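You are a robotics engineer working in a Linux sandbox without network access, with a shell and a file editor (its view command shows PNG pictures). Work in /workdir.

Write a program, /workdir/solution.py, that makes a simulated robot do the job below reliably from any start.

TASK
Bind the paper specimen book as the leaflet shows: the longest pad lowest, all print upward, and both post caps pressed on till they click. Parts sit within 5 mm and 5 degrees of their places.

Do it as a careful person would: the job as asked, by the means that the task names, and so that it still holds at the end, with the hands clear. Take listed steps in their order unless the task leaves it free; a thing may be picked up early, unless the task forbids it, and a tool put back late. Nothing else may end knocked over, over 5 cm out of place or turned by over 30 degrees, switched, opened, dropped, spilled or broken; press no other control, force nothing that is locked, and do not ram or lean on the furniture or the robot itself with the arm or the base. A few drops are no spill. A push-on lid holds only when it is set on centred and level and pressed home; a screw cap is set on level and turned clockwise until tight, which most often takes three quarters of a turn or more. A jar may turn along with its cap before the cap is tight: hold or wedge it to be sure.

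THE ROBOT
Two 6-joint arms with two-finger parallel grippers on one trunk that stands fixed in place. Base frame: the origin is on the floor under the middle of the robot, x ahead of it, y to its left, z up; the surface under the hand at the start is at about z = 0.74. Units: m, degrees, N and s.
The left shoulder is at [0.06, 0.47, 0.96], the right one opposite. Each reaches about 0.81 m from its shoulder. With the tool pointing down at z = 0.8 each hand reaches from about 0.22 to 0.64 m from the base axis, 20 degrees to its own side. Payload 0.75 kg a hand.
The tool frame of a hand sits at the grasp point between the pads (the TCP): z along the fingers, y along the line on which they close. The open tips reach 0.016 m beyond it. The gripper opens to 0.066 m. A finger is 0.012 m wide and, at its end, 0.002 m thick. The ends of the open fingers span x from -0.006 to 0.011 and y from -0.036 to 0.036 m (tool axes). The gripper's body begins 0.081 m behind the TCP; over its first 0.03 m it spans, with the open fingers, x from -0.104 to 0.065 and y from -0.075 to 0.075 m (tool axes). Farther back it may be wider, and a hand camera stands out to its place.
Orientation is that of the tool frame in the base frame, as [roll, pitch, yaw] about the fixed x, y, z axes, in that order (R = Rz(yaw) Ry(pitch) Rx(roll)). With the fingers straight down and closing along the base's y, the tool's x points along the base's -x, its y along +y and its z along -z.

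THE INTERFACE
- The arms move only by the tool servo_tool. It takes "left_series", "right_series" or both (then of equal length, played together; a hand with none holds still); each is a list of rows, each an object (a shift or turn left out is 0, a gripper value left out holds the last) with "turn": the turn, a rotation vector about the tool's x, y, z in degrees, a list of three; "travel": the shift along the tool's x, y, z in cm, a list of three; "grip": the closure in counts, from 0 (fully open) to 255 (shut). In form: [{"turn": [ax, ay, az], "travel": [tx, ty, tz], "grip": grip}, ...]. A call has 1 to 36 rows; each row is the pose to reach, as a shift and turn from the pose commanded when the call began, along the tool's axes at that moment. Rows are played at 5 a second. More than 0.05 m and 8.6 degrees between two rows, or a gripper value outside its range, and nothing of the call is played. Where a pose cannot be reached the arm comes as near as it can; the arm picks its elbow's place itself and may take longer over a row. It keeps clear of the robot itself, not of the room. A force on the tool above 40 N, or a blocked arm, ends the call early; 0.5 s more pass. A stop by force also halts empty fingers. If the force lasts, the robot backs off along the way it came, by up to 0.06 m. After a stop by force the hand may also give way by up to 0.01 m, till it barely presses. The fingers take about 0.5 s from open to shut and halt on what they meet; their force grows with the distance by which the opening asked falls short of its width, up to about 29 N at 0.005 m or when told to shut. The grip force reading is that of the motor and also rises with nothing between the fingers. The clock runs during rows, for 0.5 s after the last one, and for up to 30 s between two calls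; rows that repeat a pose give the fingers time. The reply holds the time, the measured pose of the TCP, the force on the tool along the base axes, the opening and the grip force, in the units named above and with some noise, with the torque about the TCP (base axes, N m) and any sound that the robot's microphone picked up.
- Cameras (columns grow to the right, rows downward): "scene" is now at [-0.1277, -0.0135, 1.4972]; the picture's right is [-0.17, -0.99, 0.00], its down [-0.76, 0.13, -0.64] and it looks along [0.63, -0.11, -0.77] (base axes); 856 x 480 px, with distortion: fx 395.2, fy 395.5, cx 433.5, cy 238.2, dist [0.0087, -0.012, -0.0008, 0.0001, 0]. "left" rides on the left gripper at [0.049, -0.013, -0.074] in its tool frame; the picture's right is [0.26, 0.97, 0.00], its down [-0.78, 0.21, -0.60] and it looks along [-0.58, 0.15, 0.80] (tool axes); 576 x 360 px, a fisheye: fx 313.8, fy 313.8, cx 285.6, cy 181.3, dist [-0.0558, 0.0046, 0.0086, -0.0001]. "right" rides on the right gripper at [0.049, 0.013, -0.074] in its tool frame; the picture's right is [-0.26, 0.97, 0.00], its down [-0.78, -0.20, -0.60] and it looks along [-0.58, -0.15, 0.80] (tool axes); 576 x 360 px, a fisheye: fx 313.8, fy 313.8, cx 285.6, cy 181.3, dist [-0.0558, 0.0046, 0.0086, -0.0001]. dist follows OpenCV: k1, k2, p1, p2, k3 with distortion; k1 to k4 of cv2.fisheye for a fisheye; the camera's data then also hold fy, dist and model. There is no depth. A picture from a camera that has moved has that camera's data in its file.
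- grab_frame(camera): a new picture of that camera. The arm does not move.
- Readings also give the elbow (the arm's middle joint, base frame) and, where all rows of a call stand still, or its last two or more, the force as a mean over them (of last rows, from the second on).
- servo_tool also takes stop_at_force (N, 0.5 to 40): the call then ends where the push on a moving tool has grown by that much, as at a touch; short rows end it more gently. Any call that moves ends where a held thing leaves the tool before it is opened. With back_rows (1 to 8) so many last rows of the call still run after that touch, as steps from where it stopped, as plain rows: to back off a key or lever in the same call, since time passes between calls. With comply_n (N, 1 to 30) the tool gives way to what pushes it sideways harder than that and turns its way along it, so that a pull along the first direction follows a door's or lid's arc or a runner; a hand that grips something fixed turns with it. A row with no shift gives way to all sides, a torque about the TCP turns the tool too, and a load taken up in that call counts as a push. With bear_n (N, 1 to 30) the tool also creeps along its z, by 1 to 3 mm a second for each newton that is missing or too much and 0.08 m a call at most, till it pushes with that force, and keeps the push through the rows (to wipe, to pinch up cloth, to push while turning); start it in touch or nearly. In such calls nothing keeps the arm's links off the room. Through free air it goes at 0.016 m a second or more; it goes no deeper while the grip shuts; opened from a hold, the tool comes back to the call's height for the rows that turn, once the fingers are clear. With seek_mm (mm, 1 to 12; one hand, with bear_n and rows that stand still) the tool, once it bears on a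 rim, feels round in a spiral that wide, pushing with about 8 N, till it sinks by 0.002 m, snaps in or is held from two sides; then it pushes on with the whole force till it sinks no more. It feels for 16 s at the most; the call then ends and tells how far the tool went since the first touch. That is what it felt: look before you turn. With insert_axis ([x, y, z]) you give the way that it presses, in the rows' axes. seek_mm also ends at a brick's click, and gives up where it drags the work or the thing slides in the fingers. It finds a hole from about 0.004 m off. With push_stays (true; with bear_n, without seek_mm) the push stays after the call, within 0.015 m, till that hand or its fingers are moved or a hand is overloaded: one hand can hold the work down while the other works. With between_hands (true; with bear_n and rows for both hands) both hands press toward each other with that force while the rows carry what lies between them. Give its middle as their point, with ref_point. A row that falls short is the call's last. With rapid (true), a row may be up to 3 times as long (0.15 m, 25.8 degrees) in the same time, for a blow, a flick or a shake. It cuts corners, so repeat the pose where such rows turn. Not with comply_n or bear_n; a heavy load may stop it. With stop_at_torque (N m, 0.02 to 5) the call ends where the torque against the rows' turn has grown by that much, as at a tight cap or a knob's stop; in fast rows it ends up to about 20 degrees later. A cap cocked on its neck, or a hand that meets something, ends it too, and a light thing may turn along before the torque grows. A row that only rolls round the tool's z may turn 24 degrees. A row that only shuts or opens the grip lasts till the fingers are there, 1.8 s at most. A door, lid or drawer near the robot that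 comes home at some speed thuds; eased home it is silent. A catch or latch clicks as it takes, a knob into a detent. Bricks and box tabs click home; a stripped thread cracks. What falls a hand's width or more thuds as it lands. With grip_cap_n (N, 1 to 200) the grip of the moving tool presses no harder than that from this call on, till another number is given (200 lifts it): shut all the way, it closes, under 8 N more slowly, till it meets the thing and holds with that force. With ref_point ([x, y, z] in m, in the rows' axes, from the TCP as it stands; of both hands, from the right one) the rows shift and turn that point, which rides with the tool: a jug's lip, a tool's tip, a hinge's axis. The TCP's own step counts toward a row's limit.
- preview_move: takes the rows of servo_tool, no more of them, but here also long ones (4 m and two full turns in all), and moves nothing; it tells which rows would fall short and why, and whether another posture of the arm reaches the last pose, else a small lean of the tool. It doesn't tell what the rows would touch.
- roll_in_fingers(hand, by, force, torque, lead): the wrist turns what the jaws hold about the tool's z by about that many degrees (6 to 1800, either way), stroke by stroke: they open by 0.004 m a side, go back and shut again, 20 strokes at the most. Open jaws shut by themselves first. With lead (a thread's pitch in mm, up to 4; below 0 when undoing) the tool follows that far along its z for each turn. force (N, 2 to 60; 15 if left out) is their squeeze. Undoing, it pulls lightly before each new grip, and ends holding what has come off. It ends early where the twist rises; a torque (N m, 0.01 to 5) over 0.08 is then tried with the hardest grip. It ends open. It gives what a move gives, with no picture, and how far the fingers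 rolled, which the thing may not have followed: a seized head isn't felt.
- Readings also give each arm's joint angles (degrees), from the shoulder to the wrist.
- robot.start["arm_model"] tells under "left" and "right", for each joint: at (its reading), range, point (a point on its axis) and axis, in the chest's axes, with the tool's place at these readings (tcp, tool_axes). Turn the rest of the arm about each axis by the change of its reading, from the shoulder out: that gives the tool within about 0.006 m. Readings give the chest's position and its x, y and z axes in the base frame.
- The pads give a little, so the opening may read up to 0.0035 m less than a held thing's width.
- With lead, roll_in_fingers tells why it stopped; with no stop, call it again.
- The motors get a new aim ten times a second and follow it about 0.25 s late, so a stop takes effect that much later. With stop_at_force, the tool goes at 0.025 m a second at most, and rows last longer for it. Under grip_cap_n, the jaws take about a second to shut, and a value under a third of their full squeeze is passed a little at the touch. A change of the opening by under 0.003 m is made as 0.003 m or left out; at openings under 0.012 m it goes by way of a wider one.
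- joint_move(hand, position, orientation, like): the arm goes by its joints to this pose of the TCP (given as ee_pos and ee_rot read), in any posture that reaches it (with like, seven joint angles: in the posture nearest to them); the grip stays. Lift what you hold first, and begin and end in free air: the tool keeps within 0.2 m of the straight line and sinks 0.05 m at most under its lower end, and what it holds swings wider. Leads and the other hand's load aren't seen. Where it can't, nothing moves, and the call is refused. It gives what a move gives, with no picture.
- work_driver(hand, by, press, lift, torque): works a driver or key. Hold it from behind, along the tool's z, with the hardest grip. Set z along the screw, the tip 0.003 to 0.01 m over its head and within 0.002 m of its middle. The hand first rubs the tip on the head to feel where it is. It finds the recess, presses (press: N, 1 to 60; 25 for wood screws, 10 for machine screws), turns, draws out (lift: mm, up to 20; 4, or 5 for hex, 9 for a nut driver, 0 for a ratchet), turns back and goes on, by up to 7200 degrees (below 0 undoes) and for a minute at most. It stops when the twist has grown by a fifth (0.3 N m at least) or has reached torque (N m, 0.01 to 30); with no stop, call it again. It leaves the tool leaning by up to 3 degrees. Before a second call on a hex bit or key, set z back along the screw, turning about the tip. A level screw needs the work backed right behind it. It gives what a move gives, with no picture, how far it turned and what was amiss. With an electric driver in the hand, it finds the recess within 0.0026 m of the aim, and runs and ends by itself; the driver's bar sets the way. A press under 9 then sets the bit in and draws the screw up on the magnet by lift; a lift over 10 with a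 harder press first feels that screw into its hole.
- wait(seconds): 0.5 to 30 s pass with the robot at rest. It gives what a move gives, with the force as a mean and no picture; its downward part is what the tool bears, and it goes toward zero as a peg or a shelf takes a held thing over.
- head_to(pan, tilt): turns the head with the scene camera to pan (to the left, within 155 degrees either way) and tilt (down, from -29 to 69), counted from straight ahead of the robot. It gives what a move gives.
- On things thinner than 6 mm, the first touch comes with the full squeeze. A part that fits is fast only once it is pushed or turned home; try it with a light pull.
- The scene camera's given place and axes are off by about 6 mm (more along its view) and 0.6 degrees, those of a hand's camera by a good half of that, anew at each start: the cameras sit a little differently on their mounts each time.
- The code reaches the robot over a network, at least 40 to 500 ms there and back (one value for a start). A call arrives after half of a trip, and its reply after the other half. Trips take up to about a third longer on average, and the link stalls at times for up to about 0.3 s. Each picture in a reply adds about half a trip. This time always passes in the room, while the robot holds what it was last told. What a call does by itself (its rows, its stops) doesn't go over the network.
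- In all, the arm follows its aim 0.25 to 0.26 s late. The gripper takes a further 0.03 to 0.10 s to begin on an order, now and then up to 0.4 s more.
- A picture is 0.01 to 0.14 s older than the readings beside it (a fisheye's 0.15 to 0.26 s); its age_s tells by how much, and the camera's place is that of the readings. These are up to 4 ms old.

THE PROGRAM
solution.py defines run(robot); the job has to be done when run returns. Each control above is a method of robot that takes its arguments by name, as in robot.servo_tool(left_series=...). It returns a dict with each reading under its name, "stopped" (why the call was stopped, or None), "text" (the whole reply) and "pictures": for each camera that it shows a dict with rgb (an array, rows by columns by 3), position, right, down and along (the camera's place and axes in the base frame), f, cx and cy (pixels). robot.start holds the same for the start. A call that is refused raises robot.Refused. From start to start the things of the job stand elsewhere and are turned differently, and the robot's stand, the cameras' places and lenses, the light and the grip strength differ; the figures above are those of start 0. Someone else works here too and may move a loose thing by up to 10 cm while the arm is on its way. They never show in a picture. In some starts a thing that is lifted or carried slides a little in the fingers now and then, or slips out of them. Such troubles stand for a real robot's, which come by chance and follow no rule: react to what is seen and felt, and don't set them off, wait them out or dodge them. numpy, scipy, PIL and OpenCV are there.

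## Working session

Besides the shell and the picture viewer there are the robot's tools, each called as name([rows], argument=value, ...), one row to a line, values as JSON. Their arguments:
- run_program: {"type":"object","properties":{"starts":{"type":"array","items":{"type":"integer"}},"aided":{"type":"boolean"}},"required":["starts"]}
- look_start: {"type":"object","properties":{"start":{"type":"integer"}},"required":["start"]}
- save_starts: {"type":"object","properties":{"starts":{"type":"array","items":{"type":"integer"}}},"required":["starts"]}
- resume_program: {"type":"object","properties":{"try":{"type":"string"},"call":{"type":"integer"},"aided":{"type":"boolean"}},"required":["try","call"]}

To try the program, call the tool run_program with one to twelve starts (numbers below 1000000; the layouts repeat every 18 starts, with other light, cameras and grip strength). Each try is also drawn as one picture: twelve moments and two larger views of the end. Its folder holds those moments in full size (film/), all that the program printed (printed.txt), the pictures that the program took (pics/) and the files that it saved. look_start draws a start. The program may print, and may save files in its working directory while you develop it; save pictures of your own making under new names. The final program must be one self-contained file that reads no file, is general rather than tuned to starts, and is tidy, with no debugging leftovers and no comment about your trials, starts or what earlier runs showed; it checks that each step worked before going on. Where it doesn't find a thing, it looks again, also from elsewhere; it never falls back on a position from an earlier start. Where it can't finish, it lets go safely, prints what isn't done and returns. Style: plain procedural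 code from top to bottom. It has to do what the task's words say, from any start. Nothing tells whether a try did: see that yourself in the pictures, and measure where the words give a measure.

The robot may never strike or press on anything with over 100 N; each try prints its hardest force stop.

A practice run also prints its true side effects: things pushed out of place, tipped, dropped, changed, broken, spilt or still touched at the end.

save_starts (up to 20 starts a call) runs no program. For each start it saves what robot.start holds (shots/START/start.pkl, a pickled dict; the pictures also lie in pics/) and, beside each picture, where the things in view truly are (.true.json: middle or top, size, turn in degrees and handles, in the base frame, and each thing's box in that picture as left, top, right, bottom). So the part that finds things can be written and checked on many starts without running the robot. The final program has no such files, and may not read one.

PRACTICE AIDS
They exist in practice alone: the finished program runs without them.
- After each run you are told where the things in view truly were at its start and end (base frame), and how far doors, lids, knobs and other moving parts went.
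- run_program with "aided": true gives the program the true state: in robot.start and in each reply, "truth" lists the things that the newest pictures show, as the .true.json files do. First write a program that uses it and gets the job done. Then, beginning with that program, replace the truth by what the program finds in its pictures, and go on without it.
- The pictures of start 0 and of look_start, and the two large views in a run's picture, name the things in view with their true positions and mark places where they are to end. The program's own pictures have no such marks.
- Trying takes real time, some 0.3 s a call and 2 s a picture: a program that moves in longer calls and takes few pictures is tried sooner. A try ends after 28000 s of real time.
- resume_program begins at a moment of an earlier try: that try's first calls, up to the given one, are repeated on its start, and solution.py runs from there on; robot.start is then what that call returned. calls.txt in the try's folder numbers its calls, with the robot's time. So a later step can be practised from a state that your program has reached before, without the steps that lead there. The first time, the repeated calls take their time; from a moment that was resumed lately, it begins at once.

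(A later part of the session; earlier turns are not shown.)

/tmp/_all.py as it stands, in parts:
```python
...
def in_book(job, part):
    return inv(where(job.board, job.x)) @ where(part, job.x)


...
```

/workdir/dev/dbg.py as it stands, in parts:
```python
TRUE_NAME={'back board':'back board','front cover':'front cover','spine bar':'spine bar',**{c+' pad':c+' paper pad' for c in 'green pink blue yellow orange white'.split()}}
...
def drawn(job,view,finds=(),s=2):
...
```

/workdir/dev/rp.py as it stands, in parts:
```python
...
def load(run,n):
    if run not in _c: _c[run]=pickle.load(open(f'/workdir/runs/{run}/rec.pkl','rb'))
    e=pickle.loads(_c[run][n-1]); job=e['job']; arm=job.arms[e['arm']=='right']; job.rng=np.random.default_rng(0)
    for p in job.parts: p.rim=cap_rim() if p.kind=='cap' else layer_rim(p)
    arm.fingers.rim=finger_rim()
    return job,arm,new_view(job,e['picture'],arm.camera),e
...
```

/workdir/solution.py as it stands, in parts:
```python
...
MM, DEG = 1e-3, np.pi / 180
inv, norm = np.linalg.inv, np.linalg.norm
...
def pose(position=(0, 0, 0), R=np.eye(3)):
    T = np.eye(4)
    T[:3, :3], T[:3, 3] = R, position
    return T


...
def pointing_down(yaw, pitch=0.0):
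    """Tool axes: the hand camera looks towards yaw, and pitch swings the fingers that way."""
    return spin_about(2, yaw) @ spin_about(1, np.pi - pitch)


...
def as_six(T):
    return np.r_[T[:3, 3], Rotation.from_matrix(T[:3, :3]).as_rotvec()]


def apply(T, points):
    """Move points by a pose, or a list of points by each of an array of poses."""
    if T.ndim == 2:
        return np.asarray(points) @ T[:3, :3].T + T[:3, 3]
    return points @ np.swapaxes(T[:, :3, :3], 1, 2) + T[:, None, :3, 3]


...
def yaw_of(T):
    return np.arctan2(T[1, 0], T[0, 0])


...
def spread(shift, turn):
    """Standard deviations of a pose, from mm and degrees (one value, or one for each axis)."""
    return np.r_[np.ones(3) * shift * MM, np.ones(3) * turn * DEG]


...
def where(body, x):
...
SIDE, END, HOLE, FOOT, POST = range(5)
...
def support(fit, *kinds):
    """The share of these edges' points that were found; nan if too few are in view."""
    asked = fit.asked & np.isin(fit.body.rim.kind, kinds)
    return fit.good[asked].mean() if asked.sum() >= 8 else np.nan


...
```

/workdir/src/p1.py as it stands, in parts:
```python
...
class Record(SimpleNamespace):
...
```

```bash
cd /workdir && cat src/p5.py
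```

```text
# ---------------------------------------------------------------- planning

HOVER = 0.07
FINGER_POINTS = np.concatenate([finger_corners(FULL_OPENING, sign, np.r_[0, 1, 2, 4, 6, 8] * 0.01)
                                for sign in (-1, 1)])
BODY_POINTS = np.r_[lattice(np.linspace(-0.045, 0.065, 5), np.linspace(-0.075, 0.075, 7), [-0.081]),
                    lattice([-0.104, -0.075], np.linspace(-0.05, 0.05, 5), [-0.095])]


def obstacles(job, left_out=(), as_bound=()):
    """Maps of the heights that the fingers, and the body of the hand, have to keep above."""
    cells = np.dstack([MAP, np.full(MAP_SHAPE, TABLE)])
    heights = leaflet_heights(job, cells)
    parts = [part for part in job.parts + [job.rest] if part.known and part not in left_out]
    boxes = [(raised(where(job.board, job.x), part.seat) if part in as_bound
              else where(part, job.x), part.low, part.high) for part in parts]
    if job.board in parts:
        posts = np.array([POST_RADIUS, HOLE_Y + POST_RADIUS, POST_TOP])
        boxes.append((where(job.board, job.x), -posts, posts))
    for T, low, high in boxes:
        local = apply(inv(T), cells)[..., :2]
        inside = ((local > low[:2]) & (local < high[:2])).all(-1)
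        heights[inside] = np.maximum(heights[inside], T[2, 3] + high[2])
    near, far = (cv2.dilate(heights, cv2.getStructuringElement(cv2.MORPH_ELLIPSE, (size, size)))
                 for size in (5, 13))
    near[near <= TABLE], far = 0, far + 0.01
    near[MAP[..., 0] < STAND_FRONT] = far[MAP[..., 0] < STAND_FRONT] = STAND_TOP
    return Record(fingers=near, body=far)


def clear_of(heights, poses, points, margin=0.0):
    points = apply(poses, points)
    return (points[..., 2] > on_map(heights, points) + margin).all(1)


def ease(job, arm, tools, heights, rise=HOVER):
    """The joints' leeway at these tool poses and above them; zero where the hand has no room."""
    room = np.maximum(0, np.minimum(leeway(readings_for(job, arm, tools)),
                                    leeway(readings_for(job, arm, raised(tools, rise)))))
    for grid, points in ((heights.body, BODY_POINTS), (heights.fingers, FINGER_POINTS)):
        room[room > 0] *= clear_of(grid, tools[room > 0], points)
    return room


def new_grip(part, use, along, turn=0, pitch=0):
    """A place for the fingertips on a part: astride it, or on top of it to drag it."""
    height = {"cap": 3 * MM, "bar": 1.5 * MM, "pad": 1.5 * MM}.get(part.kind, -2 * MM)
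    if use == "drag":
        height = part.high[2]
    tool = pose((along, 0, height + 5.5 * MM * abs(np.sin(pitch * DEG))),
                pointing_down(turn * DEG, pitch * DEG)) @ pose(-FINGERTIPS)
    off_middle = abs(along - (part.low[0] + part.high[0]) / 2)
    return Record(use=use, tool=tool, turn=turn * DEG, key=(use, along, turn, pitch),
                  width=(part.high - part.low)[int(turn % 180 == 0)],
                  cost=abs(pitch + 5) / 25 + 30 * off_middle + 4 * (use == "drag"))


def grips_for(part, use):
    """All grips by which a part can be bound, carried or dragged."""
    middle, length = (part.low[0] + part.high[0]) / 2, part.high[0] - part.low[0]
    if use == "bind":
        if part.kind in ("cap", "bar"):
            return [new_grip(part, use, 0, turn)
                    for turn in range(0, 360, 30 if part.kind == "cap" else 180)]
        return [new_grip(part, use, 4 * MM + 0.1 * max(0, length - 0.1))]
    if use == "drag":
        return [new_grip(part, use, middle, turn, pitch) for turn in range(0, 360, 30)
                for pitch in (-35, -20, 20, 35) if part.kind not in ("cap", "cover")]
    turns = range(0, 360, {"cap": 30, "bar": 90}.get(part.kind, 180))
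    shifts = [0] if length < 0.05 else [0, -0.2 * length, 0.2 * length]
    return [new_grip(part, use, middle + shift, turn, pitch) for shift in shifts for turn in turns
            for pitch in (0, -18, 18, -35, 35)
            if part.kind != "board" or (shift >= 0 and pitch * np.cos(turn * DEG) <= 0)]


def binding_ease(job, arm, boards, heights):
    """How freely an arm can work at the posts, for each of these poses of the board."""
    corners = [pose((x, y, z), pointing_down(0)) @ pose(-FINGERTIPS)
               for x, y, z in ((0.02, 0, 0.004), (0, -HOLE_Y, 0.06), (0, HOLE_Y, 0.06))]
    return np.min([ease(job, arm, boards @ tool, heights, 0.095 - tool[2, 3] + TIP_Z)
                   for tool in corners], 0)


def binders(job):
    """The arms that can work at the posts where the board now lies."""
    heights = obstacles(job, job.parts + [job.rest])
    return [arm for arm in job.arms
            if binding_ease(job, arm, where(job.board, job.x)[None], heights)[0] > 10]


def strain(room):
    return 12 / np.maximum(room, 1e-3)


def usable_grips(job, part, use, arms, heights):
    """The arms and grips that get at a part where it lies, each with its cost."""
    grips, found = grips_for(part, use), []
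    tools = where(part, job.x) @ np.array([grip.tool for grip in grips]).reshape(-1, 4, 4)
    for arm in arms:
        for grip, room in zip(grips, ease(job, arm, tools, heights)):
            failures = part.tries[arm.name, grip.key]
            if room > 3 and failures < 3:
                found.append((grip.cost + strain(room) + 2 * failures, arm, grip))
    return sorted(found, key=lambda option: option[0])


def work_left(job, part, places, heights):
    """A cost for what is still to do before a part can be bound from each of these places."""
    def best(use, arms):
        return np.max([ease(job, arm, places @ grip.tool, heights)
                       for arm in arms for grip in grips_for(part, use)
                       if use == "bind" or grip.key[2] % 90 == 0], 0)

    if part is job.board:
        arms = job.arms
        ready = np.max([binding_ease(job, arm, places, heights) for arm in arms], 0) - 14
    else:
        arms = binders(job)
        ready = best("bind", arms) - 7
    middles = apply(places, [(part.low + part.high) / 2])[:, 0]
    distance = np.min([norm(middles - arm.shoulder, axis=1) for arm in job.arms], 0)
    return np.min([strain(ready) * (1 + 3 * (part is job.board)),
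                   10 + strain(best("carry", arms) - 7),
                   20 + strain(best("carry", job.arms) - 7), 40 * distance + 10], 0)


def free_places(job, part, heights, margin):
    """A sample of poses in which a part would lie on bare table, with a margin round it."""
    local = apply(inv(where(part, job.x)), np.dstack([MAP, np.full(MAP_SHAPE, TABLE)]))[..., :2]
    own = ((local > part.low[:2] - 0.015) & (local < part.high[:2] + 0.015)).all(-1)
    free = (job.table | own) & (heights.fingers == 0)
    places = lying(job.rng.uniform((0.24, -0.45, -np.pi), (0.62, 0.45, np.pi), (150000, 3)))
    for counts in ((2, 2), (4, 3), (18, 7)):
        places = places[on_map(free, apply(places, footprint(part, margin, counts))).all(1)]
    return places[:3000]


def drag_places(job, part, heights):
    """A sample of poses to which a part can be slid in a straight line."""
    shifts = lying(job.rng.uniform((-0.1, -0.1, 0), (0.1, 0.1, 0), (600, 3)), 0)
    now = where(part, job.x)
    for share in np.linspace(0.3, 1, 8):
        points = apply(now, footprint(part, 2 * MM, (18, 7))) + share * shifts[:, None, :3, 3]
        shifts = shifts[((on_map(heights.fingers, points) == 0) & (points[..., 0] > 0.23)).all(1)]
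    return shifts @ now


def going_with(job, part):
    """What does not count as an obstacle when this part is taken."""
    if part.bound:
        return [other for other in job.parts if other.bound]
    return [part]


def plan_shift(job, part, aside=False):
    """The cost, arm, grip and place of the move that brings a part nearest to being bound.

    A part that is put aside keeps out of the middle, where things go from arm to arm.
    """
    heights, now, plans = obstacles(job, going_with(job, part)), where(part, job.x), []
    for use, margin, penalty in (("carry", 0.015, 0), ("carry", 0.004, 2), ("drag", 0, 0)):
        options = usable_grips(job, part, use, job.arms, heights)
        if not options or any(plan[0] < 4 + penalty for plan in plans):
            continue
        places = (drag_places(job, part, heights) if use == "drag"
                  else free_places(job, part, heights, margin))
        if len(places):
            way = apply(places - now, footprint(part, 0, (2, 2)))
            left = work_left(job, part, places, heights) + 5 * norm(way, axis=2).max(1) + penalty
            off_middle = np.abs(apply(places, footprint(part, 0, (5, 2)))[..., 1]).min(1)
            left += aside * 150 * np.maximum(0, 0.16 - off_middle)
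            for cost, arm, grip in options[:24]:
                total = cost + left + strain(ease(job, arm, places @ grip.tool, heights) - 3)
                plans.append((total.min(), arm, grip, places[total.argmin()]))
    return min([plan for plan in plans if plan[0] < 100], key=lambda plan: plan[0], default=None)


def plan_step(job):
    """The next thing to do: a part, an arm, a grip, and a place for it unless it is bound."""
    loose = [part for part in job.parts if not part.bound and part.known]
    part = loose[0] if binders(job) else job.board
    for later in loose[1:] if part is not job.board else ():
        in_turn = obstacles(job, [later], job.parts[:job.parts.index(later)])
        if not usable_grips(job, later, "carry", job.arms, in_turn) and (
                usable_grips(job, later, "carry", job.arms, obstacles(job, [later]))):
            plan = plan_shift(job, later, aside=True)
            if plan:
                return (later,) + plan[1:]
    heights = obstacles(job, going_with(job, part))
    if part is not job.board:
        for _, arm, grip in usable_grips(job, part, "bind", binders(job), heights):
            return part, arm, grip, None
    plan = plan_shift(job, part)
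    if plan and work_left(job, part, plan[3][None], heights)[0] < max(
            9, work_left(job, part, where(part, job.x)[None], heights)[0] - 1):
        return (part,) + plan[1:]
    target = (where(part, job.x)[:3, 3] + (0.35, 0, TABLE)) / 2 if plan is None else (0.35, 0, 0)
    for other in sorted(loose, key=lambda other: norm(where(other, job.x)[:3, 3] - target)):
        clearing = other is not part and other.kind != "cover" and plan_shift(job, other, True)
        if clearing and norm(clearing[3][:3, 3] - where(other, job.x)[:3, 3]) > 0.08:
            return (other,) + clearing[1:]
    raise Setback(f"no arm gets at the {part.name}")


def lifted(job, arm, T, level):
    """T, raised towards this level as far as the arm reaches."""
    options = np.array([raised(T, h) for h in np.linspace(0, max(0, level - T[2, 3]), 12)])
    return options[np.flatnonzero(np.r_[True, leeway(readings_for(job, arm, options[1:])) > 1])[-1]]


def plan_route(job, arm, goal):
    """The lowest clear way up, across and down, turning nearer to the shoulder if need be."""
    start, heights, points = where(arm, job.x), obstacles(job, [arm.held]), FINGER_POINTS
    if arm.held:
        points = np.r_[points, apply(inv(start) @ where(arm.held, job.x), footprint(arm.held, 0))]
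    for level in np.arange(0.80, 1.0, 0.025):
        first, last = lifted(job, arm, start, level), lifted(job, arm, goal, level)
        ends = joints_for(arm, np.array([first, last]))
        azimuth = ends[:, 0].mean()
        for radius in (0, 0.48, 0.4, 0.32):
            spot = np.r_[arm.shoulder[:2] + radius * spin_about(2, azimuth)[:2, 0], level]
            turning = [pose(spot, pointing_down(azimuth - spin)) for spin in ends[:, 5] if radius]
            stops = [first] + turning + [last]
            way = np.concatenate([line(arm, a, b, 0.03) for a, b in zip(stops, stops[1:])])
            if (clear_of(heights.body, way, points, 0.012).all()
                    and clear_of(heights.body, way, BODY_POINTS, 0.01).all()
                    and leeway(readings_for(job, arm, way)).min() > -1):
                return np.concatenate([line(arm, start, first, 0.015), way,
                                       line(arm, last, goal, 0.02)])
    raise Setback(f"the {arm.name} arm has no clear way")


def travel(job, arm, goal):
    follow(job, arm, readings_for(job, arm, plan_route(job, arm, goal)))
```

```bash
cd /workdir && cat src/p6.py; cat dev/dbg.py dev/lib.py dev/mont.py
```

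```text
# ---------------------------------------------------------------- handling the parts

def park(job, arm):
    """Take a hand out of the head camera's view."""
    if not arm.parked:
        T = pose((0.28, np.sign(arm.shoulder[1]) * 0.55, 1.05), pointing_down(0))
        if job.leaflet is None:
            move(job, arm, T, 0.03)
        else:
            travel(job, arm, T)
        reset_aim(job, arm)
        arm.parked = True


def go_to_lookout(job, arm, radius, inward, turn):
    """Hold the hand's camera high over the table, this many degrees towards the middle."""
    azimuth = -np.sign(arm.shoulder[1]) * inward * DEG
    spot = np.r_[arm.shoulder[:2] + radius * spin_about(2, azimuth)[:2, 0], 0.92]
    travel(job, arm, pose(spot, pointing_down(azimuth * (1 - turn), -15 * DEG)))


def calibrate(job, arm):
    """Learn the errors of an arm from the parts, before it goes near to any."""
    matches = 0
    for radius, inward, turn in ((0.42, 35, 0), (0.44, 55, 2), (0.48, 45, 1), (0.4, 10, -3)):
        if matches < 8:
            go_to_lookout(job, arm, radius, inward, turn)
            matches += len(look(job, arm))
    if matches < 3:
        raise Setback(f"the {arm.name} hand's camera makes out no parts")
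    arm.calibrated = True


def search(job, part):
    """Look for a part with the hands' cameras."""
    for arm in job.arms:
        for radius, inward in ((0.45, 55), (0.52, 30), (0.45, 0), (0.33, 35)):
            go_to_lookout(job, arm, radius, inward, 0)
            view = take_picture(job, arm.camera)
            sort_colours(view)
            if part is job.board:
                find_book(job, view)
            else:
                find_parts(job, view, [part])
            if part.known:
                return
        park(job, arm)
    raise Setback(f"the {part.name} is nowhere to be seen")


def allow_slip(job, arm, shift, turn):
    """The held part may have slid between the fingers, and turned about the line through them."""
    frame = inv(where(arm.held, job.x)) @ where(arm, job.x) @ pose(FINGERTIPS - (0, 0, 3 * MM))
    loosen(job, arm.held, spread(np.array([1, 0.2, 1]) * shift, np.array([0.15, 1, 0.15]) * turn),
           frame)


def tool_for(job, arm, T):
    """The tool pose that puts the held part at T."""
    return T @ inv(where(arm.held, job.x)) @ where(arm, job.x)


def rise(job, arm, height):
    now = where(arm, job.x)
    move(job, arm, lifted(job, arm, now, now[2, 3] + height), 0.01)


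def reach_for(job, arm, part, grip):
    """Look a part over on the way down, and stop with the fingertips just above their place."""
    shown = job.top if part.bound else part
    part.tries[arm.name, grip.key] += 1
    travel(job, arm, raised(where(part, job.x) @ grip.tool, HOVER))
    try:
        look(job, arm, shown)
    except Setback:
        part.known = False
        raise
    move(job, arm, raised(where(part, job.x) @ grip.tool, 0.022))
    fit = look(job, arm, shown)[shown]
    if grip.use == "bind" and part.kind != "bar" and support(fit, HOLE) < 0.2:
        assume(job, part, where(part, job.x) @ end_for_end(part), LYING)
        raise Setback(f"the {part.name} lies the other way round")
    move(job, arm, raised(where(part, job.x) @ grip.tool, 0.016))
    move(job, arm, raised(where(part, job.x) @ grip.tool, 0.006), 0.003)


def take(job, arm, part, grip):
    reach_for(job, arm, part, grip)
    land(job, arm, where(part, job.x) @ grip.tool, FINGERTIPS, 1.5 * MM)
    set_opening(job, arm, 0)
    if abs(arm.opening - grip.width + 1 * MM) > 3 * MM:
        raise Setback(f"the fingers missed the {part.name}")
    arm.held, arm.width, part.origin = part, grip.width, where(part, job.x)
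    if part.kind == "cover" and part.origin[2, 3] > TABLE + REST_HEIGHT / 2:
        assume(job, job.rest, part.origin, LYING)
    alike = flat(0, 0, 0, grip.turn * (grip.use == "bind"))
    assume(job, part, part.origin @ alike, spread([1.5, 1.5, 0.5], [0.5, 0.5, 1.5]), arm)
    if part.kind == "cap":
        centred = where(arm, job.x) @ inv(grip.tool)
        centred[2, 3] = part.origin[2, 3]
        assume(job, part, centred @ alike, spread([1.5, 0.3, 0.3], 0.5), arm)
    rise(job, arm, 0.03)
    allow_slip(job, arm, 0.5, 3)
    look(job, arm, job.top if part.bound else part)


def let_go(job, arm, opening=FULL_OPENING):
    part, arm.held = arm.held, None
    assume(job, part, where(part, job.x), LYING)
    set_opening(job, arm, opening)


def put_down(job, arm, T):
    part = arm.held
    travel(job, arm, tool_for(job, arm, raised(T, 0.025)))
    allow_slip(job, arm, 1, 4)
    look(job, arm, job.top if part.bound else part)
    move(job, arm, tool_for(job, arm, raised(T, 0.006)), 0.005)
    land(job, arm, tool_for(job, arm, T), FINGERTIPS, 3 * MM)
    let_go(job, arm)
    assume(job, part, T, LYING)
    rise(job, arm, 0.04)


def drag(job, arm, part, grip, T):
    """Press two fingertips on a part and slide it over the table."""
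    reach_for(job, arm, part, grip)
    set_opening(job, arm, 0.012 if part.kind == "bar" else 0.028)
    press = raised(where(part, job.x) @ grip.tool, -6 * MM)
    move(job, arm, press, 0.003)
    poses = line(arm, press, raised(T @ grip.tool, -6 * MM), 0.006)
    follow(job, arm, readings_for(job, arm, np.array(poses)))
    assume(job, part, T, LYING)
    rise(job, arm, 0.04)
    set_opening(job, arm, FULL_OPENING)


# ---------------------------------------------------------------- binding

def in_book(job, part):
    return inv(where(job.board, job.x)) @ where(part, job.x)


def over_posts(job, arm, side, back, height):
    return tool_for(job, arm, where(job.board, job.x) @ pose((back, side, height)))


def look_at_both(job, arm, looseness):
    allow_slip(job, arm, looseness, 3 * looseness)
    loosen(job, job.board, spread([1, 1, 0], [0, 0, 1]) * looseness)
    look(job, arm, arm.held, job.top)
    if tilt_of(inv(where(arm, job.x) @ pose(R=pointing_down(0)))
               @ where(arm.held, job.x)) > 16 * DEG:
        raise Setback(f"the {arm.held.name} has slipped in the fingers")


def enter_posts(job, arm, side):
    """Get the held part's holes over the tips of the posts."""
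    part = arm.held
    travel(job, arm, over_posts(job, arm, side, 0.01, POST_TOP + 0.02))
    for _ in range(6):
        look_at_both(job, arm, 2)
        come_down(job, arm, over_posts(job, arm, side, 0, POST_TOP + 5 * MM))
        look_at_both(job, arm, 0.2)
        holes = (inv(where(arm, job.x)) @ where(part, job.x))[:3, 3]
        land(job, arm, over_posts(job, arm, side, 0, POST_TOP), holes, 0.4 * MM, 5 * MM)
        look_at_both(job, arm, 1.5)
        if in_book(job, part)[2, 3] < POST_TOP - 2.5 * MM:
            return
        rise(job, arm, 0.012)
        move(job, arm, over_posts(job, arm, side, 0.01, POST_TOP + 0.02))
    raise Setback(f"the {part.name} does not go on the posts")


def add_to_book(job, part, side=0.0):
    part.bound = True
    assume(job, part, where(job.board, job.x) @ pose((0, side, part.seat)),
           spread([0.2, 0.2, 0.2], [0.1, 0.1, 0.7]), job.board)


def thread(job, arm):
    """Lower the held layer down the posts on to the book, and let go of it."""
    part = arm.held
    enter_posts(job, arm, 0)
    for _ in range(4):
        tips = apply(inv(where(part, job.x)) @ where(arm, job.x), FINGERTIPS)
        height = part.seat + max(0, 0.5 * MM - tips[2])
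        move(job, arm, over_posts(job, arm, 0, 0, height), 0.004)
        look_at_both(job, arm, 1.5)
        if in_book(job, part)[2, 3] < height + 2.5 * MM:
            break
    else:
        raise Setback(f"the {part.name} sticks on the posts")
    let_go(job, arm)
    add_to_book(job, part)
    job.top.rim, part.rim = layer_rim(job.top, posts=False), layer_rim(part, posts=True)
    job.top = part
    rise(job, arm, POST_TOP + 0.02 - part.seat)
    loosen(job, job.board, spread([1, 1, 0], [0, 0, 1]))
    loosen(job, part, spread([0, 0, 2], [1, 2, 1]))
    look(job, arm, part)
    if abs(in_book(job, part)[2, 3] - part.seat) > 2.5 * MM or tilt_of(in_book(job, part)) > 3 * DEG:
        raise Setback(f"the {part.name} does not lie flat")


def press_cap(job, arm):
    """Press the held cap on to a free post until it clicks."""
    cap, side = arm.held, job.open_posts[0]
    enter_posts(job, arm, side)
    for force in (8, 16, 24, 30):
        send(job, arm, [arm.aim] * 12, bear_n=force)
        if "click" in arm.reply["text"]:
            break
    else:
        raise Setback(f"the {cap.name} does not click")
    let_go(job, arm, 0.03)
    add_to_book(job, cap, job.open_posts.pop(0))
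    rise(job, arm, 0.04)
    reset_aim(job, arm)
    set_opening(job, arm, FULL_OPENING)


# ---------------------------------------------------------------- the job

def recover(job, arm):
    """Put back what a hand holds, open it and lift it."""
    try:
        if arm.held and arm.opening > arm.width - 5 * MM:
            rise(job, arm, max(0.02, TABLE + POST_TOP + 0.02 - where(arm.held, job.x)[2, 3]))
            reset_aim(job, arm)
            put_down(job, arm, arm.held.origin)
    except Setback as setback:
        print("While putting back:", setback)
    if arm.held:
        part = arm.held
        let_go(job, arm)
        part.known = False
    if not arm.parked:
        set_opening(job, arm, FULL_OPENING)
        rise(job, arm, 0.06)
        reset_aim(job, arm)


def next_step(job):
    for arm in job.arms:
        park(job, arm)
    survey(job)
    for arm in job.arms:
        if not arm.calibrated:
            return calibrate(job, arm)
    for part in (job.board, next(part for part in job.parts if not part.bound)):
        if not part.known:
            search(job, part)
            for arm in job.arms:
                park(job, arm)
    part, arm, grip, place = plan_step(job)
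    if grip.use == "drag":
        return drag(job, arm, part, grip, place)
    take(job, arm, part, grip)
    if grip.use == "carry":
        place[2, 3] = TABLE
        put_down(job, arm, place)
        part.tries.clear()
    elif part.kind == "cap":
        press_cap(job, arm)
    else:
        thread(job, arm)


def run(robot):
    job = new_job(robot)
    robot.head_to(pan=0, tilt=50)
    setbacks = 0
    for _ in range(80):
        if all(part.bound for part in job.parts) or setbacks > 12:
            break
        try:
            next_step(job)
        except Setback as setback:
            print("Setback:", setback)
            setbacks += 1
            for arm in job.arms:
                recover(job, arm)
    for arm in job.arms:
        park(job, arm)
    missing = [part.name for part in job.parts if not part.bound]
    print("Not bound: " + ", ".join(missing) if missing else "The book is bound.")
TRUE_NAME={'back board':'back board','front cover':'front cover','spine bar':'spine bar',**{c+' pad':c+' paper pad' for c in 'green pink blue yellow orange white'.split()}}
def true_poses(job,things):
    out={}
    for part in job.parts:
        c=[t for t in things if t['name']==TRUE_NAME.get(part.name,'post cap')]
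        if part.kind=='cap':
            if part.known: c=sorted(c,key=lambda t:norm(np.array(t['centre'])-where(part,job.x)[:3,3]))
            else: c=c[part.name[0]=='s':]
        if c:
            t=c[0]; T=flat(*t['centre'][:2],t['foot_top_z'][0],t['yaw']*DEG); out[part.name]=T@pose((-(part.low[0]+part.high[0])/2,0,0))
    return out
def drawn(job,view,finds=(),s=2):
    im=cv2.resize(view.picture['rgb'][...,::-1],None,fx=s,fy=s,interpolation=cv2.INTER_CUBIC); eye=where(view.camera,job.x)
    px=lambda u:tuple(np.round(np.clip((u+.5)*s-.5,-99,9999)).astype(int))
    for b in [p for p in job.parts if p.known]+([view.camera.parent.fingers] if view.camera.parent and view.camera.parent.grip==0 else []):
        g=predict_edges(view,job.x,b)
        for u in g.pixels[visible_edges(job,view,job.x,b,g)]: cv2.circle(im,px(u),1,(0,0,255),-1)
    cs,_=cv2.findContours(cv2.resize(np.uint8(view.clear<.5),None,fx=s,fy=s),cv2.RETR_LIST,cv2.CHAIN_APPROX_SIMPLE); cv2.drawContours(im,cs,-1,(255,0,255),1)
    for f in finds:
        for u in f.pixels[f.good]: cv2.circle(im,px(u),1,(0,255,0),-1)
    return im
import glob,pickle,json,sys,time
src=''.join(open(f).read() for f in sorted(glob.glob('/workdir/src/p?.py')))
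open('/tmp/_all.py','w').write(src)
exec(compile(src,'/tmp/_all.py','exec'))
exec(open('/workdir/dev/dbg.py').read())
np.set_printoptions(precision=2,suppress=True,linewidth=200)
import sys,cv2,numpy as np
# usage: mont.py out cols scale files...
out,cols,sc=sys.argv[1],int(sys.argv[2]),float(sys.argv[3])
ims=[]
for f in sys.argv[4:]:
    im=cv2.imread(f); im=cv2.resize(im,None,fx=sc,fy=sc,interpolation=cv2.INTER_CUBIC if sc>1 else cv2.INTER_AREA)
    cv2.putText(im,f.split('/')[-1],(4,14),0,0.5,(0,255,255),1); ims.append(im)
H=max(i.shape[0] for i in ims);W=max(i.shape[1] for i in ims)
ims=[cv2.copyMakeBorder(i,0,H-i.shape[0],0,W-i.shape[1],0) for i in ims]
while len(ims)%cols: ims.append(np.zeros_like(ims[0]))
cv2.imwrite(out,np.vstack([np.hstack(ims[i:i+cols]) for i in range(0,len(ims),cols)]))
```

```bash
cd /workdir && df -h . | tail -1; ls runs | tail -5; ls runs/012*/ runs/012*/pics | head -40; head -20 runs/012*/calls.txt; cat runs/012*/pics/*left.json | head -30; du -sh runs
```

```text
/dev/vda        252G  2.1G   80G   3% /
008_start18
009_start18
010_start18
011_start36
012_start5
runs/012_start5/:
calls.txt
film
film.png
log.txt
pics
pics.pkl
printed.txt
solution.py

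runs/012_start5/pics:
000_left.json
000_left.png
000_right.json
000_right.png
000_scene.json
000_scene.png
005_scene.json
005_scene.png
220_right.json
220_right.png
223_right.json
223_right.png
225_right.json
225_right.png
226_scene.json
226_scene.png
1 2.3 s joint_move
2 4.2 s joint_move
3 5.5 s head_to
4 5.6 s grab_frame
5 5.8 s preview_move
6 6.0 s preview_move
7 6.2 s preview_move
8 6.3 s preview_move
9 6.4 s preview_move
10 6.6 s preview_move
11 6.7 s preview_move
12 6.8 s preview_move
13 7.0 s preview_move
14 7.1 s preview_move
15 7.2 s preview_move
16 7.4 s preview_move
17 7.5 s preview_move
18 7.7 s preview_move
19 7.8 s preview_move
20 7.9 s preview_move
{"position": [0.3011, 0.04, 1.0733], "right": [-0.255, 0.9668, 0.0134], "down": [0.781, 0.1978, 0.5923], "along": [0.57, 0.1615, -0.8056], "f": 313.8, "cx": 285.6, "cy": 181.3, "fy": 313.8, "dist": [-0.0558, 0.0046, 0.0086, -0.0001], "model": "fisheye", "age_s": 0.205}436M	runs
```

```bash
cd /workdir && cat dev/exp_common.py; cat dev/lay.py; ls dev; python -c "
import json;d=json.load(open('shots/0/pics/000_scene.true.json'));print(json.dumps(d)[:1500])"
```

```text
import pickle
exec_dbg=None
LOG=open('log.txt','w'); NPIC=[0]; REC=[]
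def log(*a): print(*a,file=LOG,flush=True)
def six(T): return np.round(as_six(T)/spread(1,1),2)
def look(job,arm,tag=''):
    r=job.robot.grab_frame(camera=arm.name); picture=r['pictures'][arm.name]
    note_pose(job,arm,picture_pose(picture)@inv(arm.camera.anchor))
    view=new_view(job,picture,arm.camera)
    REC.append(pickle.dumps(dict(tag=tag,picture=picture,arm=arm.name,job=Record(**{k:v for k,v in vars(job).items() if k!='robot'}),truth=r.get('truth'))))
    f=match_view(job,view,[p for p in job.parts if p.known and p.kind!='cap']+([arm.fingers] if arm.grip==0 else []))
    NPIC[0]+=1; cv2.imwrite(f'd{NPIC[0]:03d}.jpg',drawn(job,view,f.values(),1)); log('look',NPIC[0],tag,{k[:6]:float(round(support(v),2)) for k,v in f.items()})
    job.truth=r.get('truth')
    return f
_follow=follow
def follow(job,arm,poses,learn=True):
    q0=arm.q.copy(); _follow(job,arm,poses,learn); q=poses[-1]
    log('  mv',len(poses),'err',np.round((q-arm.q)/DEG,2),'mm',np.round((forward(arm,arm.q)-forward(arm,q))[:3,3]/MM,1),'F',arm.reply[arm.name+'_contact_force'])
def park(job,arm):
    T=pose((0.28,np.sign(arm.shoulder[1])*0.55,1.05),pointing_down(0)); move(job,arm,T,learn=False); set_aim(job,arm,T)
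def grasp_at(s,yaw=0,pitch=0,h=1.5*MM):
    return pose((s,0,h+5.5*MM*abs(np.sin(pitch))),pointing_down(yaw,pitch))@pose((-TIP_X,0,-TIP_Z))
def tru(job,part):
    t=[t for t in job.truth or [] if t['name']==TRUE_NAME.get(part.name,'post cap')]
    return [(k['centre'],k['yaw'],k['tilt'],k['foot_top_z']) for k in t]
def pick(job,arm,part,G,width=WIDTH):
    set_opening(job,arm,1); move(job,arm,raised(where(arm,job.x),max(0,0.87-where(arm,job.x)[2,3]))); move(job,arm,raised(where(part,job.x)@G,0.10)); look(job,arm,'hover')
    move(job,arm,raised(where(part,job.x)@G,0.025)); look(job,arm,'near')
    settle(job,arm,raised(where(part,job.x)@G,0.012)); move(job,arm,where(part,job.x)@G,0.003); look(job,arm,'down')
    log('grasp error',six(inv(where(part,job.x)@G)@where(arm,job.x)))
    set_opening(job,arm,0); log('opening',arm.opening,arm.reply[arm.name+'_finger_force'],arm.reply['text'][:60])
    assume(job,part,where(part,job.x),spread(2,2),arm); arm.held=part
    for h in (0,0.025,0.07):
        if h: move(job,arm,raised(where(arm,job.x),h),0.01)
        loosen(job,part,spread([2,.5,2],[.5,3,.5])); look(job,arm,'held'); log('held',six(G@inv(where(arm,job.x))@where(part,job.x)),tru(job,part),arm.opening)
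def thread(job,arm,part,height):
    board=job.board
    goal=lambda dx,z: where(board,job.x)@pose((dx,0,z))@inv(where(part,job.x))@where(arm,job.x)
    move(job,arm,goal(0.03,0.09)); loosen(job,part,spread([1,.2,1],[.2,1,.2])); look(job,arm,'over'); log('held',six(inv(where(arm,job.x))@where(part,job.x)))
    settle(job,arm,goal(0.015,0.078),1.5*MM); look(job,arm,'over2'); settle(job,arm,goal(0,0.075),0.6*MM); loosen(job,part,spread(.3,.2)); look(job,arm,'above')
    settle(job,arm,goal(0,0.074),0.6*MM); log('align',six(inv(where(board,job.x))@where(part,job.x)))
    move(job,arm,goal(0,max(0.058,height+.002)),0.003,False); loosen(job,part,spread(1,1)); loosen(job,board,spread([1,1,0],[0,0,1])); look(job,arm,'in'); log('in',six(inv(where(board,job.x))@where(part,job.x)),tru(job,part),tru(job,board))
    move(job,arm,goal(0,height+.002),0.005,False); loosen(job,part,spread(1,1)); loosen(job,board,spread([1,1,0],[0,0,1])); look(job,arm,'low'); log('low',six(inv(where(board,job.x))@where(part,job.x)),tru(job,part),tru(job,board))
    set_opening(job,arm,1); log(arm.reply['text'][:80]); assume(job,part,where(board,job.x)@pose((0,0,height)),spread([.5,.5,.2],[.2,.2,1]),board); arm.held=None; part.bound=True
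    move(job,arm,raised(where(arm,job.x),0.1),0.015); loosen(job,board,spread([1,1,0],[0,0,1])); look(job,arm,'after'); log('after',six(inv(where(board,job.x))@where(part,job.x)),tru(job,part),tru(job,board))
def begin(robot):
    job=new_job(robot)
    for arm in job.arms: park(job,arm)
    robot.head_to(pan=0,tilt=50); tp=true_poses(job,robot.grab_frame(camera='scene')['truth'])
    for p in job.parts: assume(job,p,tp[p.name],LYING)
    return job
def run(robot):
    np.set_printoptions(precision=2,suppress=True,linewidth=200)
    try: experiment(begin(robot))
    finally: pickle.dump(REC,open('rec.pkl','wb'))
import json,numpy as np,cv2,glob,pickle
DIM={'back board':.204,'green paper pad':.2,'pink paper pad':.181,'blue paper pad':.162,'yellow paper pad':.143,'orange paper pad':.124,'white paper pad':.105,'front cover':.086,'spine bar':.024,'post cap':.018,'specimen book leaflet':0}
COL={'back board':(110,70,40),'green paper pad':(120,220,120),'pink paper pad':(200,170,240),'blue paper pad':(240,200,150),'yellow paper pad':(100,230,230),'orange paper pad':(50,160,240),'white paper pad':(255,255,255),'front cover':(140,60,20),'spine bar':(30,30,220),'post cap':(0,0,0)}
ims=[]
for s in range(18):
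    th={}
    for f in glob.glob(f'shots/{s}/pics/000_*.true.json'):
        d=json.load(open(f)); d=d if isinstance(d,list) else d['things']
        for t in d: th[(t['name'],tuple(np.round(t['centre'],2)))]=t
    im=np.full((330,640,3),170,np.uint8)
    P=lambda x,y:(int(320-y*480),int(330-(x-0.12)*480))
    for sy in(.47,-.47):
        for r in(.56,.6): cv2.circle(im,P(.06,sy),int(r*480),(120,120,120),1)
    for t in th.values():
        n=t['name']
        if n not in DIM: continue
        c=np.array(t['centre'][:2]); a=np.radians(t['yaw']); u=np.array([np.cos(a),np.sin(a)]); v=np.array([-u[1],u[0]])
        if n=='post cap': cv2.circle(im,P(*c),4,(0,0,0),-1); continue
        if 'leaflet' in n:
            L,W=t['size'][:2]; cv2.polylines(im,[np.array([P(*(c+i*u*L/2+j*v*W/2)) for i,j in((1,1),(1,-1),(-1,-1),(-1,1))])],True,(0,0,0),2); continue
        L=DIM[n]; cv2.fillPoly(im,[np.array([P(*(c+i*u*L/2+j*v*.028)) for i,j in((1,1),(1,-1),(-1,-1),(-1,1))])],COL[n])
        for j in(1,-1): cv2.circle(im,P(*(c-u*(L/2-.012)+j*v*.017)),2,(0,0,0),-1)
    cv2.putText(im,str(s),(5,20),0,.7,(0,0,0),2); cv2.rectangle(im,(0,0),(639,329),(0,0,0)); ims.append(im)
cv2.imwrite('v.png',np.vstack([np.hstack(ims[i:i+3]) for i in range(0,18,3)]))
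print(list(th.values())[:3])
an1.py
an2.py
an3.py
an4.py
an5.py
an6.py
an7.py
an8.py
base.py
cam.py
col.py
dbg.py
e1.py
e2.py
e3.py
e4.py
e5.py
e6.py
exp_common.py
kin.py
lay.py
lib.py
mkexp.sh
mont.py
mot.py
ov0.py
rp.py
t1.py
t2.py
t3.py
t4.py
t5.py
t6.py
t7.py
t8.py
t9.py
vis.py
{"time_s": 0.0, "things": [{"name": "back board", "centre": [0.436, -0.169, 0.775], "size": [0.204, 0.056, 0.07], "yaw": 92.0, "tilt": 0, "foot_top_z": [0.74, 0.81], "box": [410, 224, 498, 271]}, {"name": "green paper pad", "centre": [0.309, -0.407, 0.744], "size": [0.2, 0.056, 0.008], "yaw": -83.0, "tilt": 0, "foot_top_z": [0.74, 0.748], "box": [523, 262, 615, 306]}, {"name": "pink paper pad", "centre": [0.423, 0.098, 0.744], "size": [0.181, 0.056, 0.008], "yaw": -119.0, "tilt": 0, "foot_top_z": [0.74, 0.748], "box": [300, 252, 383, 295]}, {"name": "blue paper pad", "centre": [0.553, -0.182, 0.744], "size": [0.162, 0.056, 0.008], "yaw": -85.0, "tilt": 0, "foot_top_z": [0.74, 0.748], "box": [417, 203, 483, 232]}, {"name": "yellow paper pad", "centre": [0.541, 0.052, 0.744], "size": [0.143, 0.056, 0.008], "yaw": 86.0, "tilt": 0, "foot_top_z": [0.74, 0.748], "box": [330, 221, 389, 244]}, {"name": "orange paper pad", "centre": [0.305, 0.114, 0.744], "size": [0.124, 0.056, 0.008], "yaw": -86.0, "tilt": 0, "foot_top_z": [0.74, 0.748], "box": [304, 301, 366, 338]}, {"name": "white paper pad", "centre": [0.434, -0.365, 0.744], "size": [0.105, 0.056, 0.008], "yaw": -91.0, "tilt": 0, "foot_top_z": [0.74, 0.748], "box": [509, 231, 558, 256]}, {"name": "front cover", "centre": [0.315, -0.061, 0.753], "size": [0.086, 0.056, 0.003], "yaw": -72.0, "tilt": 0, "foot_top_z": [0.752, 0.755], "box": [393, 283, 440, 320]}, {"name": "spine bar", "centre": [0.354, -0.234, 0.744], "size": [0.024, 0
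```

```bash
cd /workdir && cat > dev/hooks.py <<'EOF'

# ======== dev hooks
import pickle, zlib, time, traceback, os
np.set_printoptions(precision=2,suppress=True,linewidth=220)
LOG=open('log.txt','w'); ST=Record(n=0,clock=0,truth=None,depth=0,fits=[],view=None,replies=[]); SNAP=open('snap.pkl','wb')
def log(*a): print(f'[{ST.n:3d} {ST.clock:6.1f}]','  '*ST.depth,*a,file=LOG,flush=True)
def six(T): return np.round(as_six(T)/spread(1,1),1)
def xyy(T): return f'({T[0,3]:.3f},{T[1,3]:.3f},{T[2,3]:.4f},{yaw_of(T)/DEG:.0f})'
class Proxy:
    def __init__(s,r): s.r=r; s.start=r.start; s.Refused=r.Refused
    def __getattr__(s,name):
        def call(**k):
            ST.n+=1
            try: r=getattr(s.r,name)(**k)
            except s.Refused as e: log('REFUSED',name,e); raise
            ST.clock=r.get('clock',ST.clock)
            if r.get('truth') is not None and name=='grab_frame': ST.truth=r['truth']
            ST.replies.append((ST.n,name,k,{a:b for a,b in r.items() if a!='pictures'}))
            t=r.get('text',''); extra=[l for l in t.split('\n') if l.strip() and not l.startswith(('left_','right_','clock','chest','head pan'))]
            if name!='grab_frame' and any(w in t.lower() for w in ('click','thud','sound','short','stopp','slid','left the','crack','block')): log('TEXT',' | '.join(extra)[:300])
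            return r
        return call
def snapshot(job,tag,**more):
    d={k:v for k,v in vars(job).items() if k!='robot'}
    pickle.dump((ST.n,tag,more,zlib.compress(pickle.dumps(d),1)),SNAP); SNAP.flush()
def short(a):
    if isinstance(a,Record): return getattr(a,'name',None) or str(tuple(round(k,3) if isinstance(k,float) else k for k in getattr(a,'key',())))
    if isinstance(a,np.ndarray) and a.shape==(4,4): return xyy(a)
    return str(round(a,4) if isinstance(a,float) else a)[:30]
def traced(name,after=None):
    f=globals()[name]
    def g(job,*a,**k):
        log(name,*[short(v) for v in a]); ST.depth+=1; t=time.process_time()
        try:
            r=f(job,*a,**k)
            if after: after(job,r,*a,**k)
            return r
        except Setback as e:
            if not hasattr(e,'said'): e.said=1; log('SETBACK',e)
            raise
        finally: ST.depth-=1
    globals()[name]=g
def truth_of(job,part):
    ts=[t for t in ST.truth or [] if t['name']==TRUE_NAME.get(part.name,'post cap')]
    if not ts: return ''
    T=where(part,job.x); c=apply(T,(part.low+part.high)/2); t=min(ts,key=lambda t:norm(np.array(t['centre'])[:2]-c[:2]))
    d=(c-t['centre'])/MM
    if part.kind=='board': d[2]=(T[2,3]-t['foot_top_z'][0])/MM
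    return f" err{np.round(d,1)} yaw{(yaw_of(T)/DEG-t['yaw']+180)%360-180:.0f} ttilt{t['tilt']}"
_tp=take_picture
def take_picture(job,camera):
    snapshot(job,'pic',camera=camera.parent.name if camera.parent else 'scene')
    ST.view=_tp(job,camera); ST.fits=[]; return ST.view
_mb=match_body
def match_body(job,view,body):
    f=_mb(job,view,body); ST.fits.append((body,f)); return f
_look=look
def look(job,arm,*wanted):
    try: return _look(job,arm,*wanted)
    finally:
        cv2.imwrite(f'd{ST.n:03d}.jpg',drawn(job,ST.view,[f for _,f in ST.fits if f],1.5),[1,85])
        log('look',' '.join(('*' if b in wanted else '')+b.name.split()[0][:5]+':'+('--' if f is None else '/'.join('.' if np.isnan(support(f,k)) else f'{support(f,k)*9.49:.0f}' for k in (SIDE,END,HOLE,POST))) for b,f in ST.fits),
            *[truth_of(job,p) for p in wanted])
        if arm.held:
            g=inv(where(arm,job.x)@pose(FINGERTIPS,pointing_down(0)))@where(arm.held,job.x)
            log('     held',six(g),'in book',six(in_book(job,arm.held)) if norm(in_book(job,arm.held)[:3,3])<.13 else '')
_send=send
def send(job,arm,aims,**o):
    try: _send(job,arm,aims,**o)
    finally:
        if VERBOSE or o or norm(arm.reply[arm.name+'_contact_force'])>18: log('  .',len(aims),xyy(where(arm,job.x)@pose(FINGERTIPS)),'F',arm.reply[arm.name+'_contact_force'],'op',arm.opening,o or '')
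VERBOSE=False
def after_survey(job,r):
    cv2.imwrite(f'd{ST.n:03d}.jpg',drawn(job,ST.view,[],1.5),[1,85])
    log('found',' '.join(p.name.split()[0][:5]+(':?' if not p.known else truth_of(job,p).split(' ttilt')[0].replace(' err','')) for p in job.parts if not p.bound or p is job.board))
def after_land(job,r,arm,T,spot,within,beyond=0): log('landed',np.round((apply(where(arm,job.x),spot)-apply(T,spot))/MM,1),'rot',six(inv(T)@where(arm,job.x))[3:],'F',arm.reply[arm.name+'_contact_force'])
def after_open(job,r,arm,o): log('opening',arm.opening,arm.reply[arm.name+'_finger_force'])
def after_plan(job,r): log('PLAN',*[short(v) for v in r])
def after_cal(job,r,arm): log('cal',job.x[arm.slot[:9]]/DEG,np.sqrt(np.diag(job.P)[arm.slot[:9]])/DEG)
for n,a in dict(survey=after_survey,plan_step=after_plan,calibrate=after_cal,search=None,take=None,put_down=None,drag=None,thread=None,press_cap=None,recover=None,land=after_land,set_opening=after_open,come_down=None,reach_for=None).items(): traced(n,a)
_run=run
def run(robot):
    try: _run(Proxy(robot))
    except Exception: log(traceback.format_exc()); raise
    finally: log('END cpu',round(time.process_time())); pickle.dump(ST.replies,open('replies.pkl','wb'))
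EOF
cat > dev/mk.sh <<'EOF'
#!/bin/bash
# mk.sh [extra files]: solution with dev hooks
cd /workdir; cat src/p?.py dev/dbg.py dev/hooks.py "$@" > solution.py; python -m py_compile solution.py && echo ok
EOF
chmod +x dev/mk.sh; dev/mk.sh
```

```text
ok
```

run_program(starts=[0], aided=true)

```text
start 0: the program crashed; ended at 10 s after 5 calls; force stops 0; side effects: none; picture: runs/013_start0/film.png
truly, at the start (base frame, m): back board middle [0.436, -0.169, 0.775], turned 92.0 degrees; green paper pad middle [0.309, -0.407, 0.744], turned -83.0 degrees; pink paper pad middle [0.423, 0.098, 0.744], turned -119.0 degrees; blue paper pad middle [0.553, -0.182, 0.744], turned -85.0 degrees; yellow paper pad middle [0.541, 0.052, 0.744], turned 86.0 degrees; orange paper pad middle [0.305, 0.114, 0.744], turned -86.0 degrees; white paper pad middle [0.434, -0.365, 0.744], turned -91.0 degrees; front cover middle [0.315, -0.061, 0.753], turned -72.0 degrees; spine bar middle [0.354, -0.234, 0.744], turned -137.0 degrees; post cap middle [0.423, -0.446, 0.746], turned -64.0 degrees; post cap middle [0.567, -0.332, 0.746], turned -6.0 degrees; specimen book leaflet middle [0.744, -0.121, 0.873], turned -87.0 degrees
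truly, at the end (base frame, m): back board middle [0.436, -0.169, 0.775], turned 92.0 degrees; green paper pad middle [0.309, -0.407, 0.744], turned -83.0 degrees; pink paper pad middle [0.423, 0.098, 0.744], turned -119.0 degrees; blue paper pad middle [0.553, -0.182, 0.744], turned -85.0 degrees; yellow paper pad middle [0.541, 0.052, 0.744], turned 86.0 degrees; orange paper pad middle [0.305, 0.114, 0.744], turned -86.0 degrees; white paper pad middle [0.434, -0.365, 0.744], turned -91.0 degrees; front cover middle [0.315, -0.061, 0.753], turned -72.0 degrees; spine bar middle [0.354, -0.234, 0.744], turned -137.0 degrees; post cap middle [0.423, -0.446, 0.746], turned -64.0 degrees; post cap middle [0.567, -0.332, 0.746], turned -6.0 degrees; yellow tier card middle [0.378, 0.855, 0.781], turned -90.0 degrees; orange tier card middle [0.426, 0.855, 0.793], turned -90.0 degrees; red tier card middle [0.474, 0.855, 0.804], turned -90.0 degrees
Traceback (most recent call last):
  File "solution.py", line 1587, in run
    try: _run(Proxy(robot))
         ~~~~^^^^^^^^^^^^^^
  File "solution.py", line 1474, in run
    next_step(job)
    ~~~~~~~~~^^^^^
  File "solution.py", line 1443, in next_step
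    survey(job)
    ~~~~~~^^^^^
  File "solution.py", line 1539, in g
    r=f(job,*a,**k)
  File "solution.py", line 795, in survey
    view = take_picture(job, job.head)
  File "solution.py", line 1556, in take_picture
    snapshot(job,'pic',camera=camera.parent.name if camera.parent else 'scene')
    ~~~~~~~~^^^^^^^^^^^^^^^^^^^^^^^^^^^^^^^^^^^^^^^^^^^^^^^^^^^^^^^^^^^^^^^^^^^
  File "solution.py", line 1529, in snapshot
    pickle.dump((ST.n,tag,more,zlib.compress(pickle.dumps(d),1)),SNAP); SNAP.flush()
                                             ~~~~~~~~~~~~^^^
_pickle.PicklingError: Can't pickle <class '<run_path>.Record'>: import of module '<run_path>' failed
```

```bash
cd /workdir && python - <<'EOF'
s=open('dev/hooks.py').read()
s=s.replace("def snapshot(job","""import io
class Pk(pickle.Pickler):
    def reducer_override(s,o): return (SimpleNamespace,(),o.__dict__) if type(o) is Record else NotImplemented
def dumps(o): b=io.BytesIO(); Pk(b).dump(o); return b.getvalue()
def snapshot(job""").replace("zlib.compress(pickle.dumps(d),1)","zlib.compress(dumps(d),1)")
open('dev/hooks.py','w').write(s)
EOF
dev/mk.sh
```

```text
ok
```

run_program(starts=[0], aided=true)

```text
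start 0: the program ran to its end; ended at 1256 s after 669 calls; force stops 1, the hardest at 64 N; side effects: none; picture: runs/014_start0/film.png
truly, at the start (base frame, m): back board middle [0.436, -0.169, 0.775], turned 92.0 degrees; green paper pad middle [0.309, -0.407, 0.744], turned -83.0 degrees; pink paper pad middle [0.423, 0.098, 0.744], turned -119.0 degrees; blue paper pad middle [0.553, -0.182, 0.744], turned -85.0 degrees; yellow paper pad middle [0.541, 0.052, 0.744], turned 86.0 degrees; orange paper pad middle [0.305, 0.114, 0.744], turned -86.0 degrees; white paper pad middle [0.434, -0.365, 0.744], turned -91.0 degrees; front cover middle [0.315, -0.061, 0.753], turned -72.0 degrees; spine bar middle [0.354, -0.234, 0.744], turned -137.0 degrees; post cap middle [0.423, -0.446, 0.746], turned -64.0 degrees; post cap middle [0.567, -0.332, 0.746], turned -6.0 degrees; specimen book leaflet middle [0.744, -0.121, 0.873], turned -87.0 degrees
truly, at the end (base frame, m): back board middle [0.5, -0.398, 0.775], turned 6.0 degrees; green paper pad middle [0.498, -0.397, 0.748], turned 6.0 degrees; pink paper pad middle [0.489, -0.399, 0.756], turned 6.0 degrees; blue paper pad middle [0.479, -0.4, 0.764], turned 6.0 degrees; yellow paper pad middle [0.47, -0.401, 0.772], turned 6.0 degrees; orange paper pad middle [0.46, -0.402, 0.78], turned 6.0 degrees; white paper pad middle [0.451, -0.403, 0.788], turned 6.0 degrees; front cover middle [0.441, -0.404, 0.793], turned 6.0 degrees; spine bar middle [0.41, -0.407, 0.799], turned -173.0 degrees; post cap middle [0.412, -0.424, 0.81], turned -73.0 degrees; post cap middle [0.572, -0.433, 0.746], turned 135.0 degrees; yellow tier card middle [0.378, 0.855, 0.781], turned -90.0 degrees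; orange tier card middle [0.426, 0.855, 0.793], turned -90.0 degrees; red tier card middle [0.474, 0.855, 0.804], turned -90.0 degrees
Setback: the pink pad is not where it was
Setback: the white pad is not where it was
Setback: the first cap does not click
Setback: the first cap does not click
Setback: the first cap does not click
Setback: the first cap does not click
Setback: the first cap does not click
While putting back: the right arm was stopped: stopped in row 29 (right hand): the force on the tool passed its limit at 64 N (the readings are from after the stop); the commanded pose is now the measured one
Setback: the second cap is not where it was
Setback: no arm gets at the first cap
Setback: no arm gets at the first cap
Setback: no arm gets at the first cap
Setback: no arm gets at the first cap
Setback: the second cap is not where it was
Not bound: first cap, second cap
```

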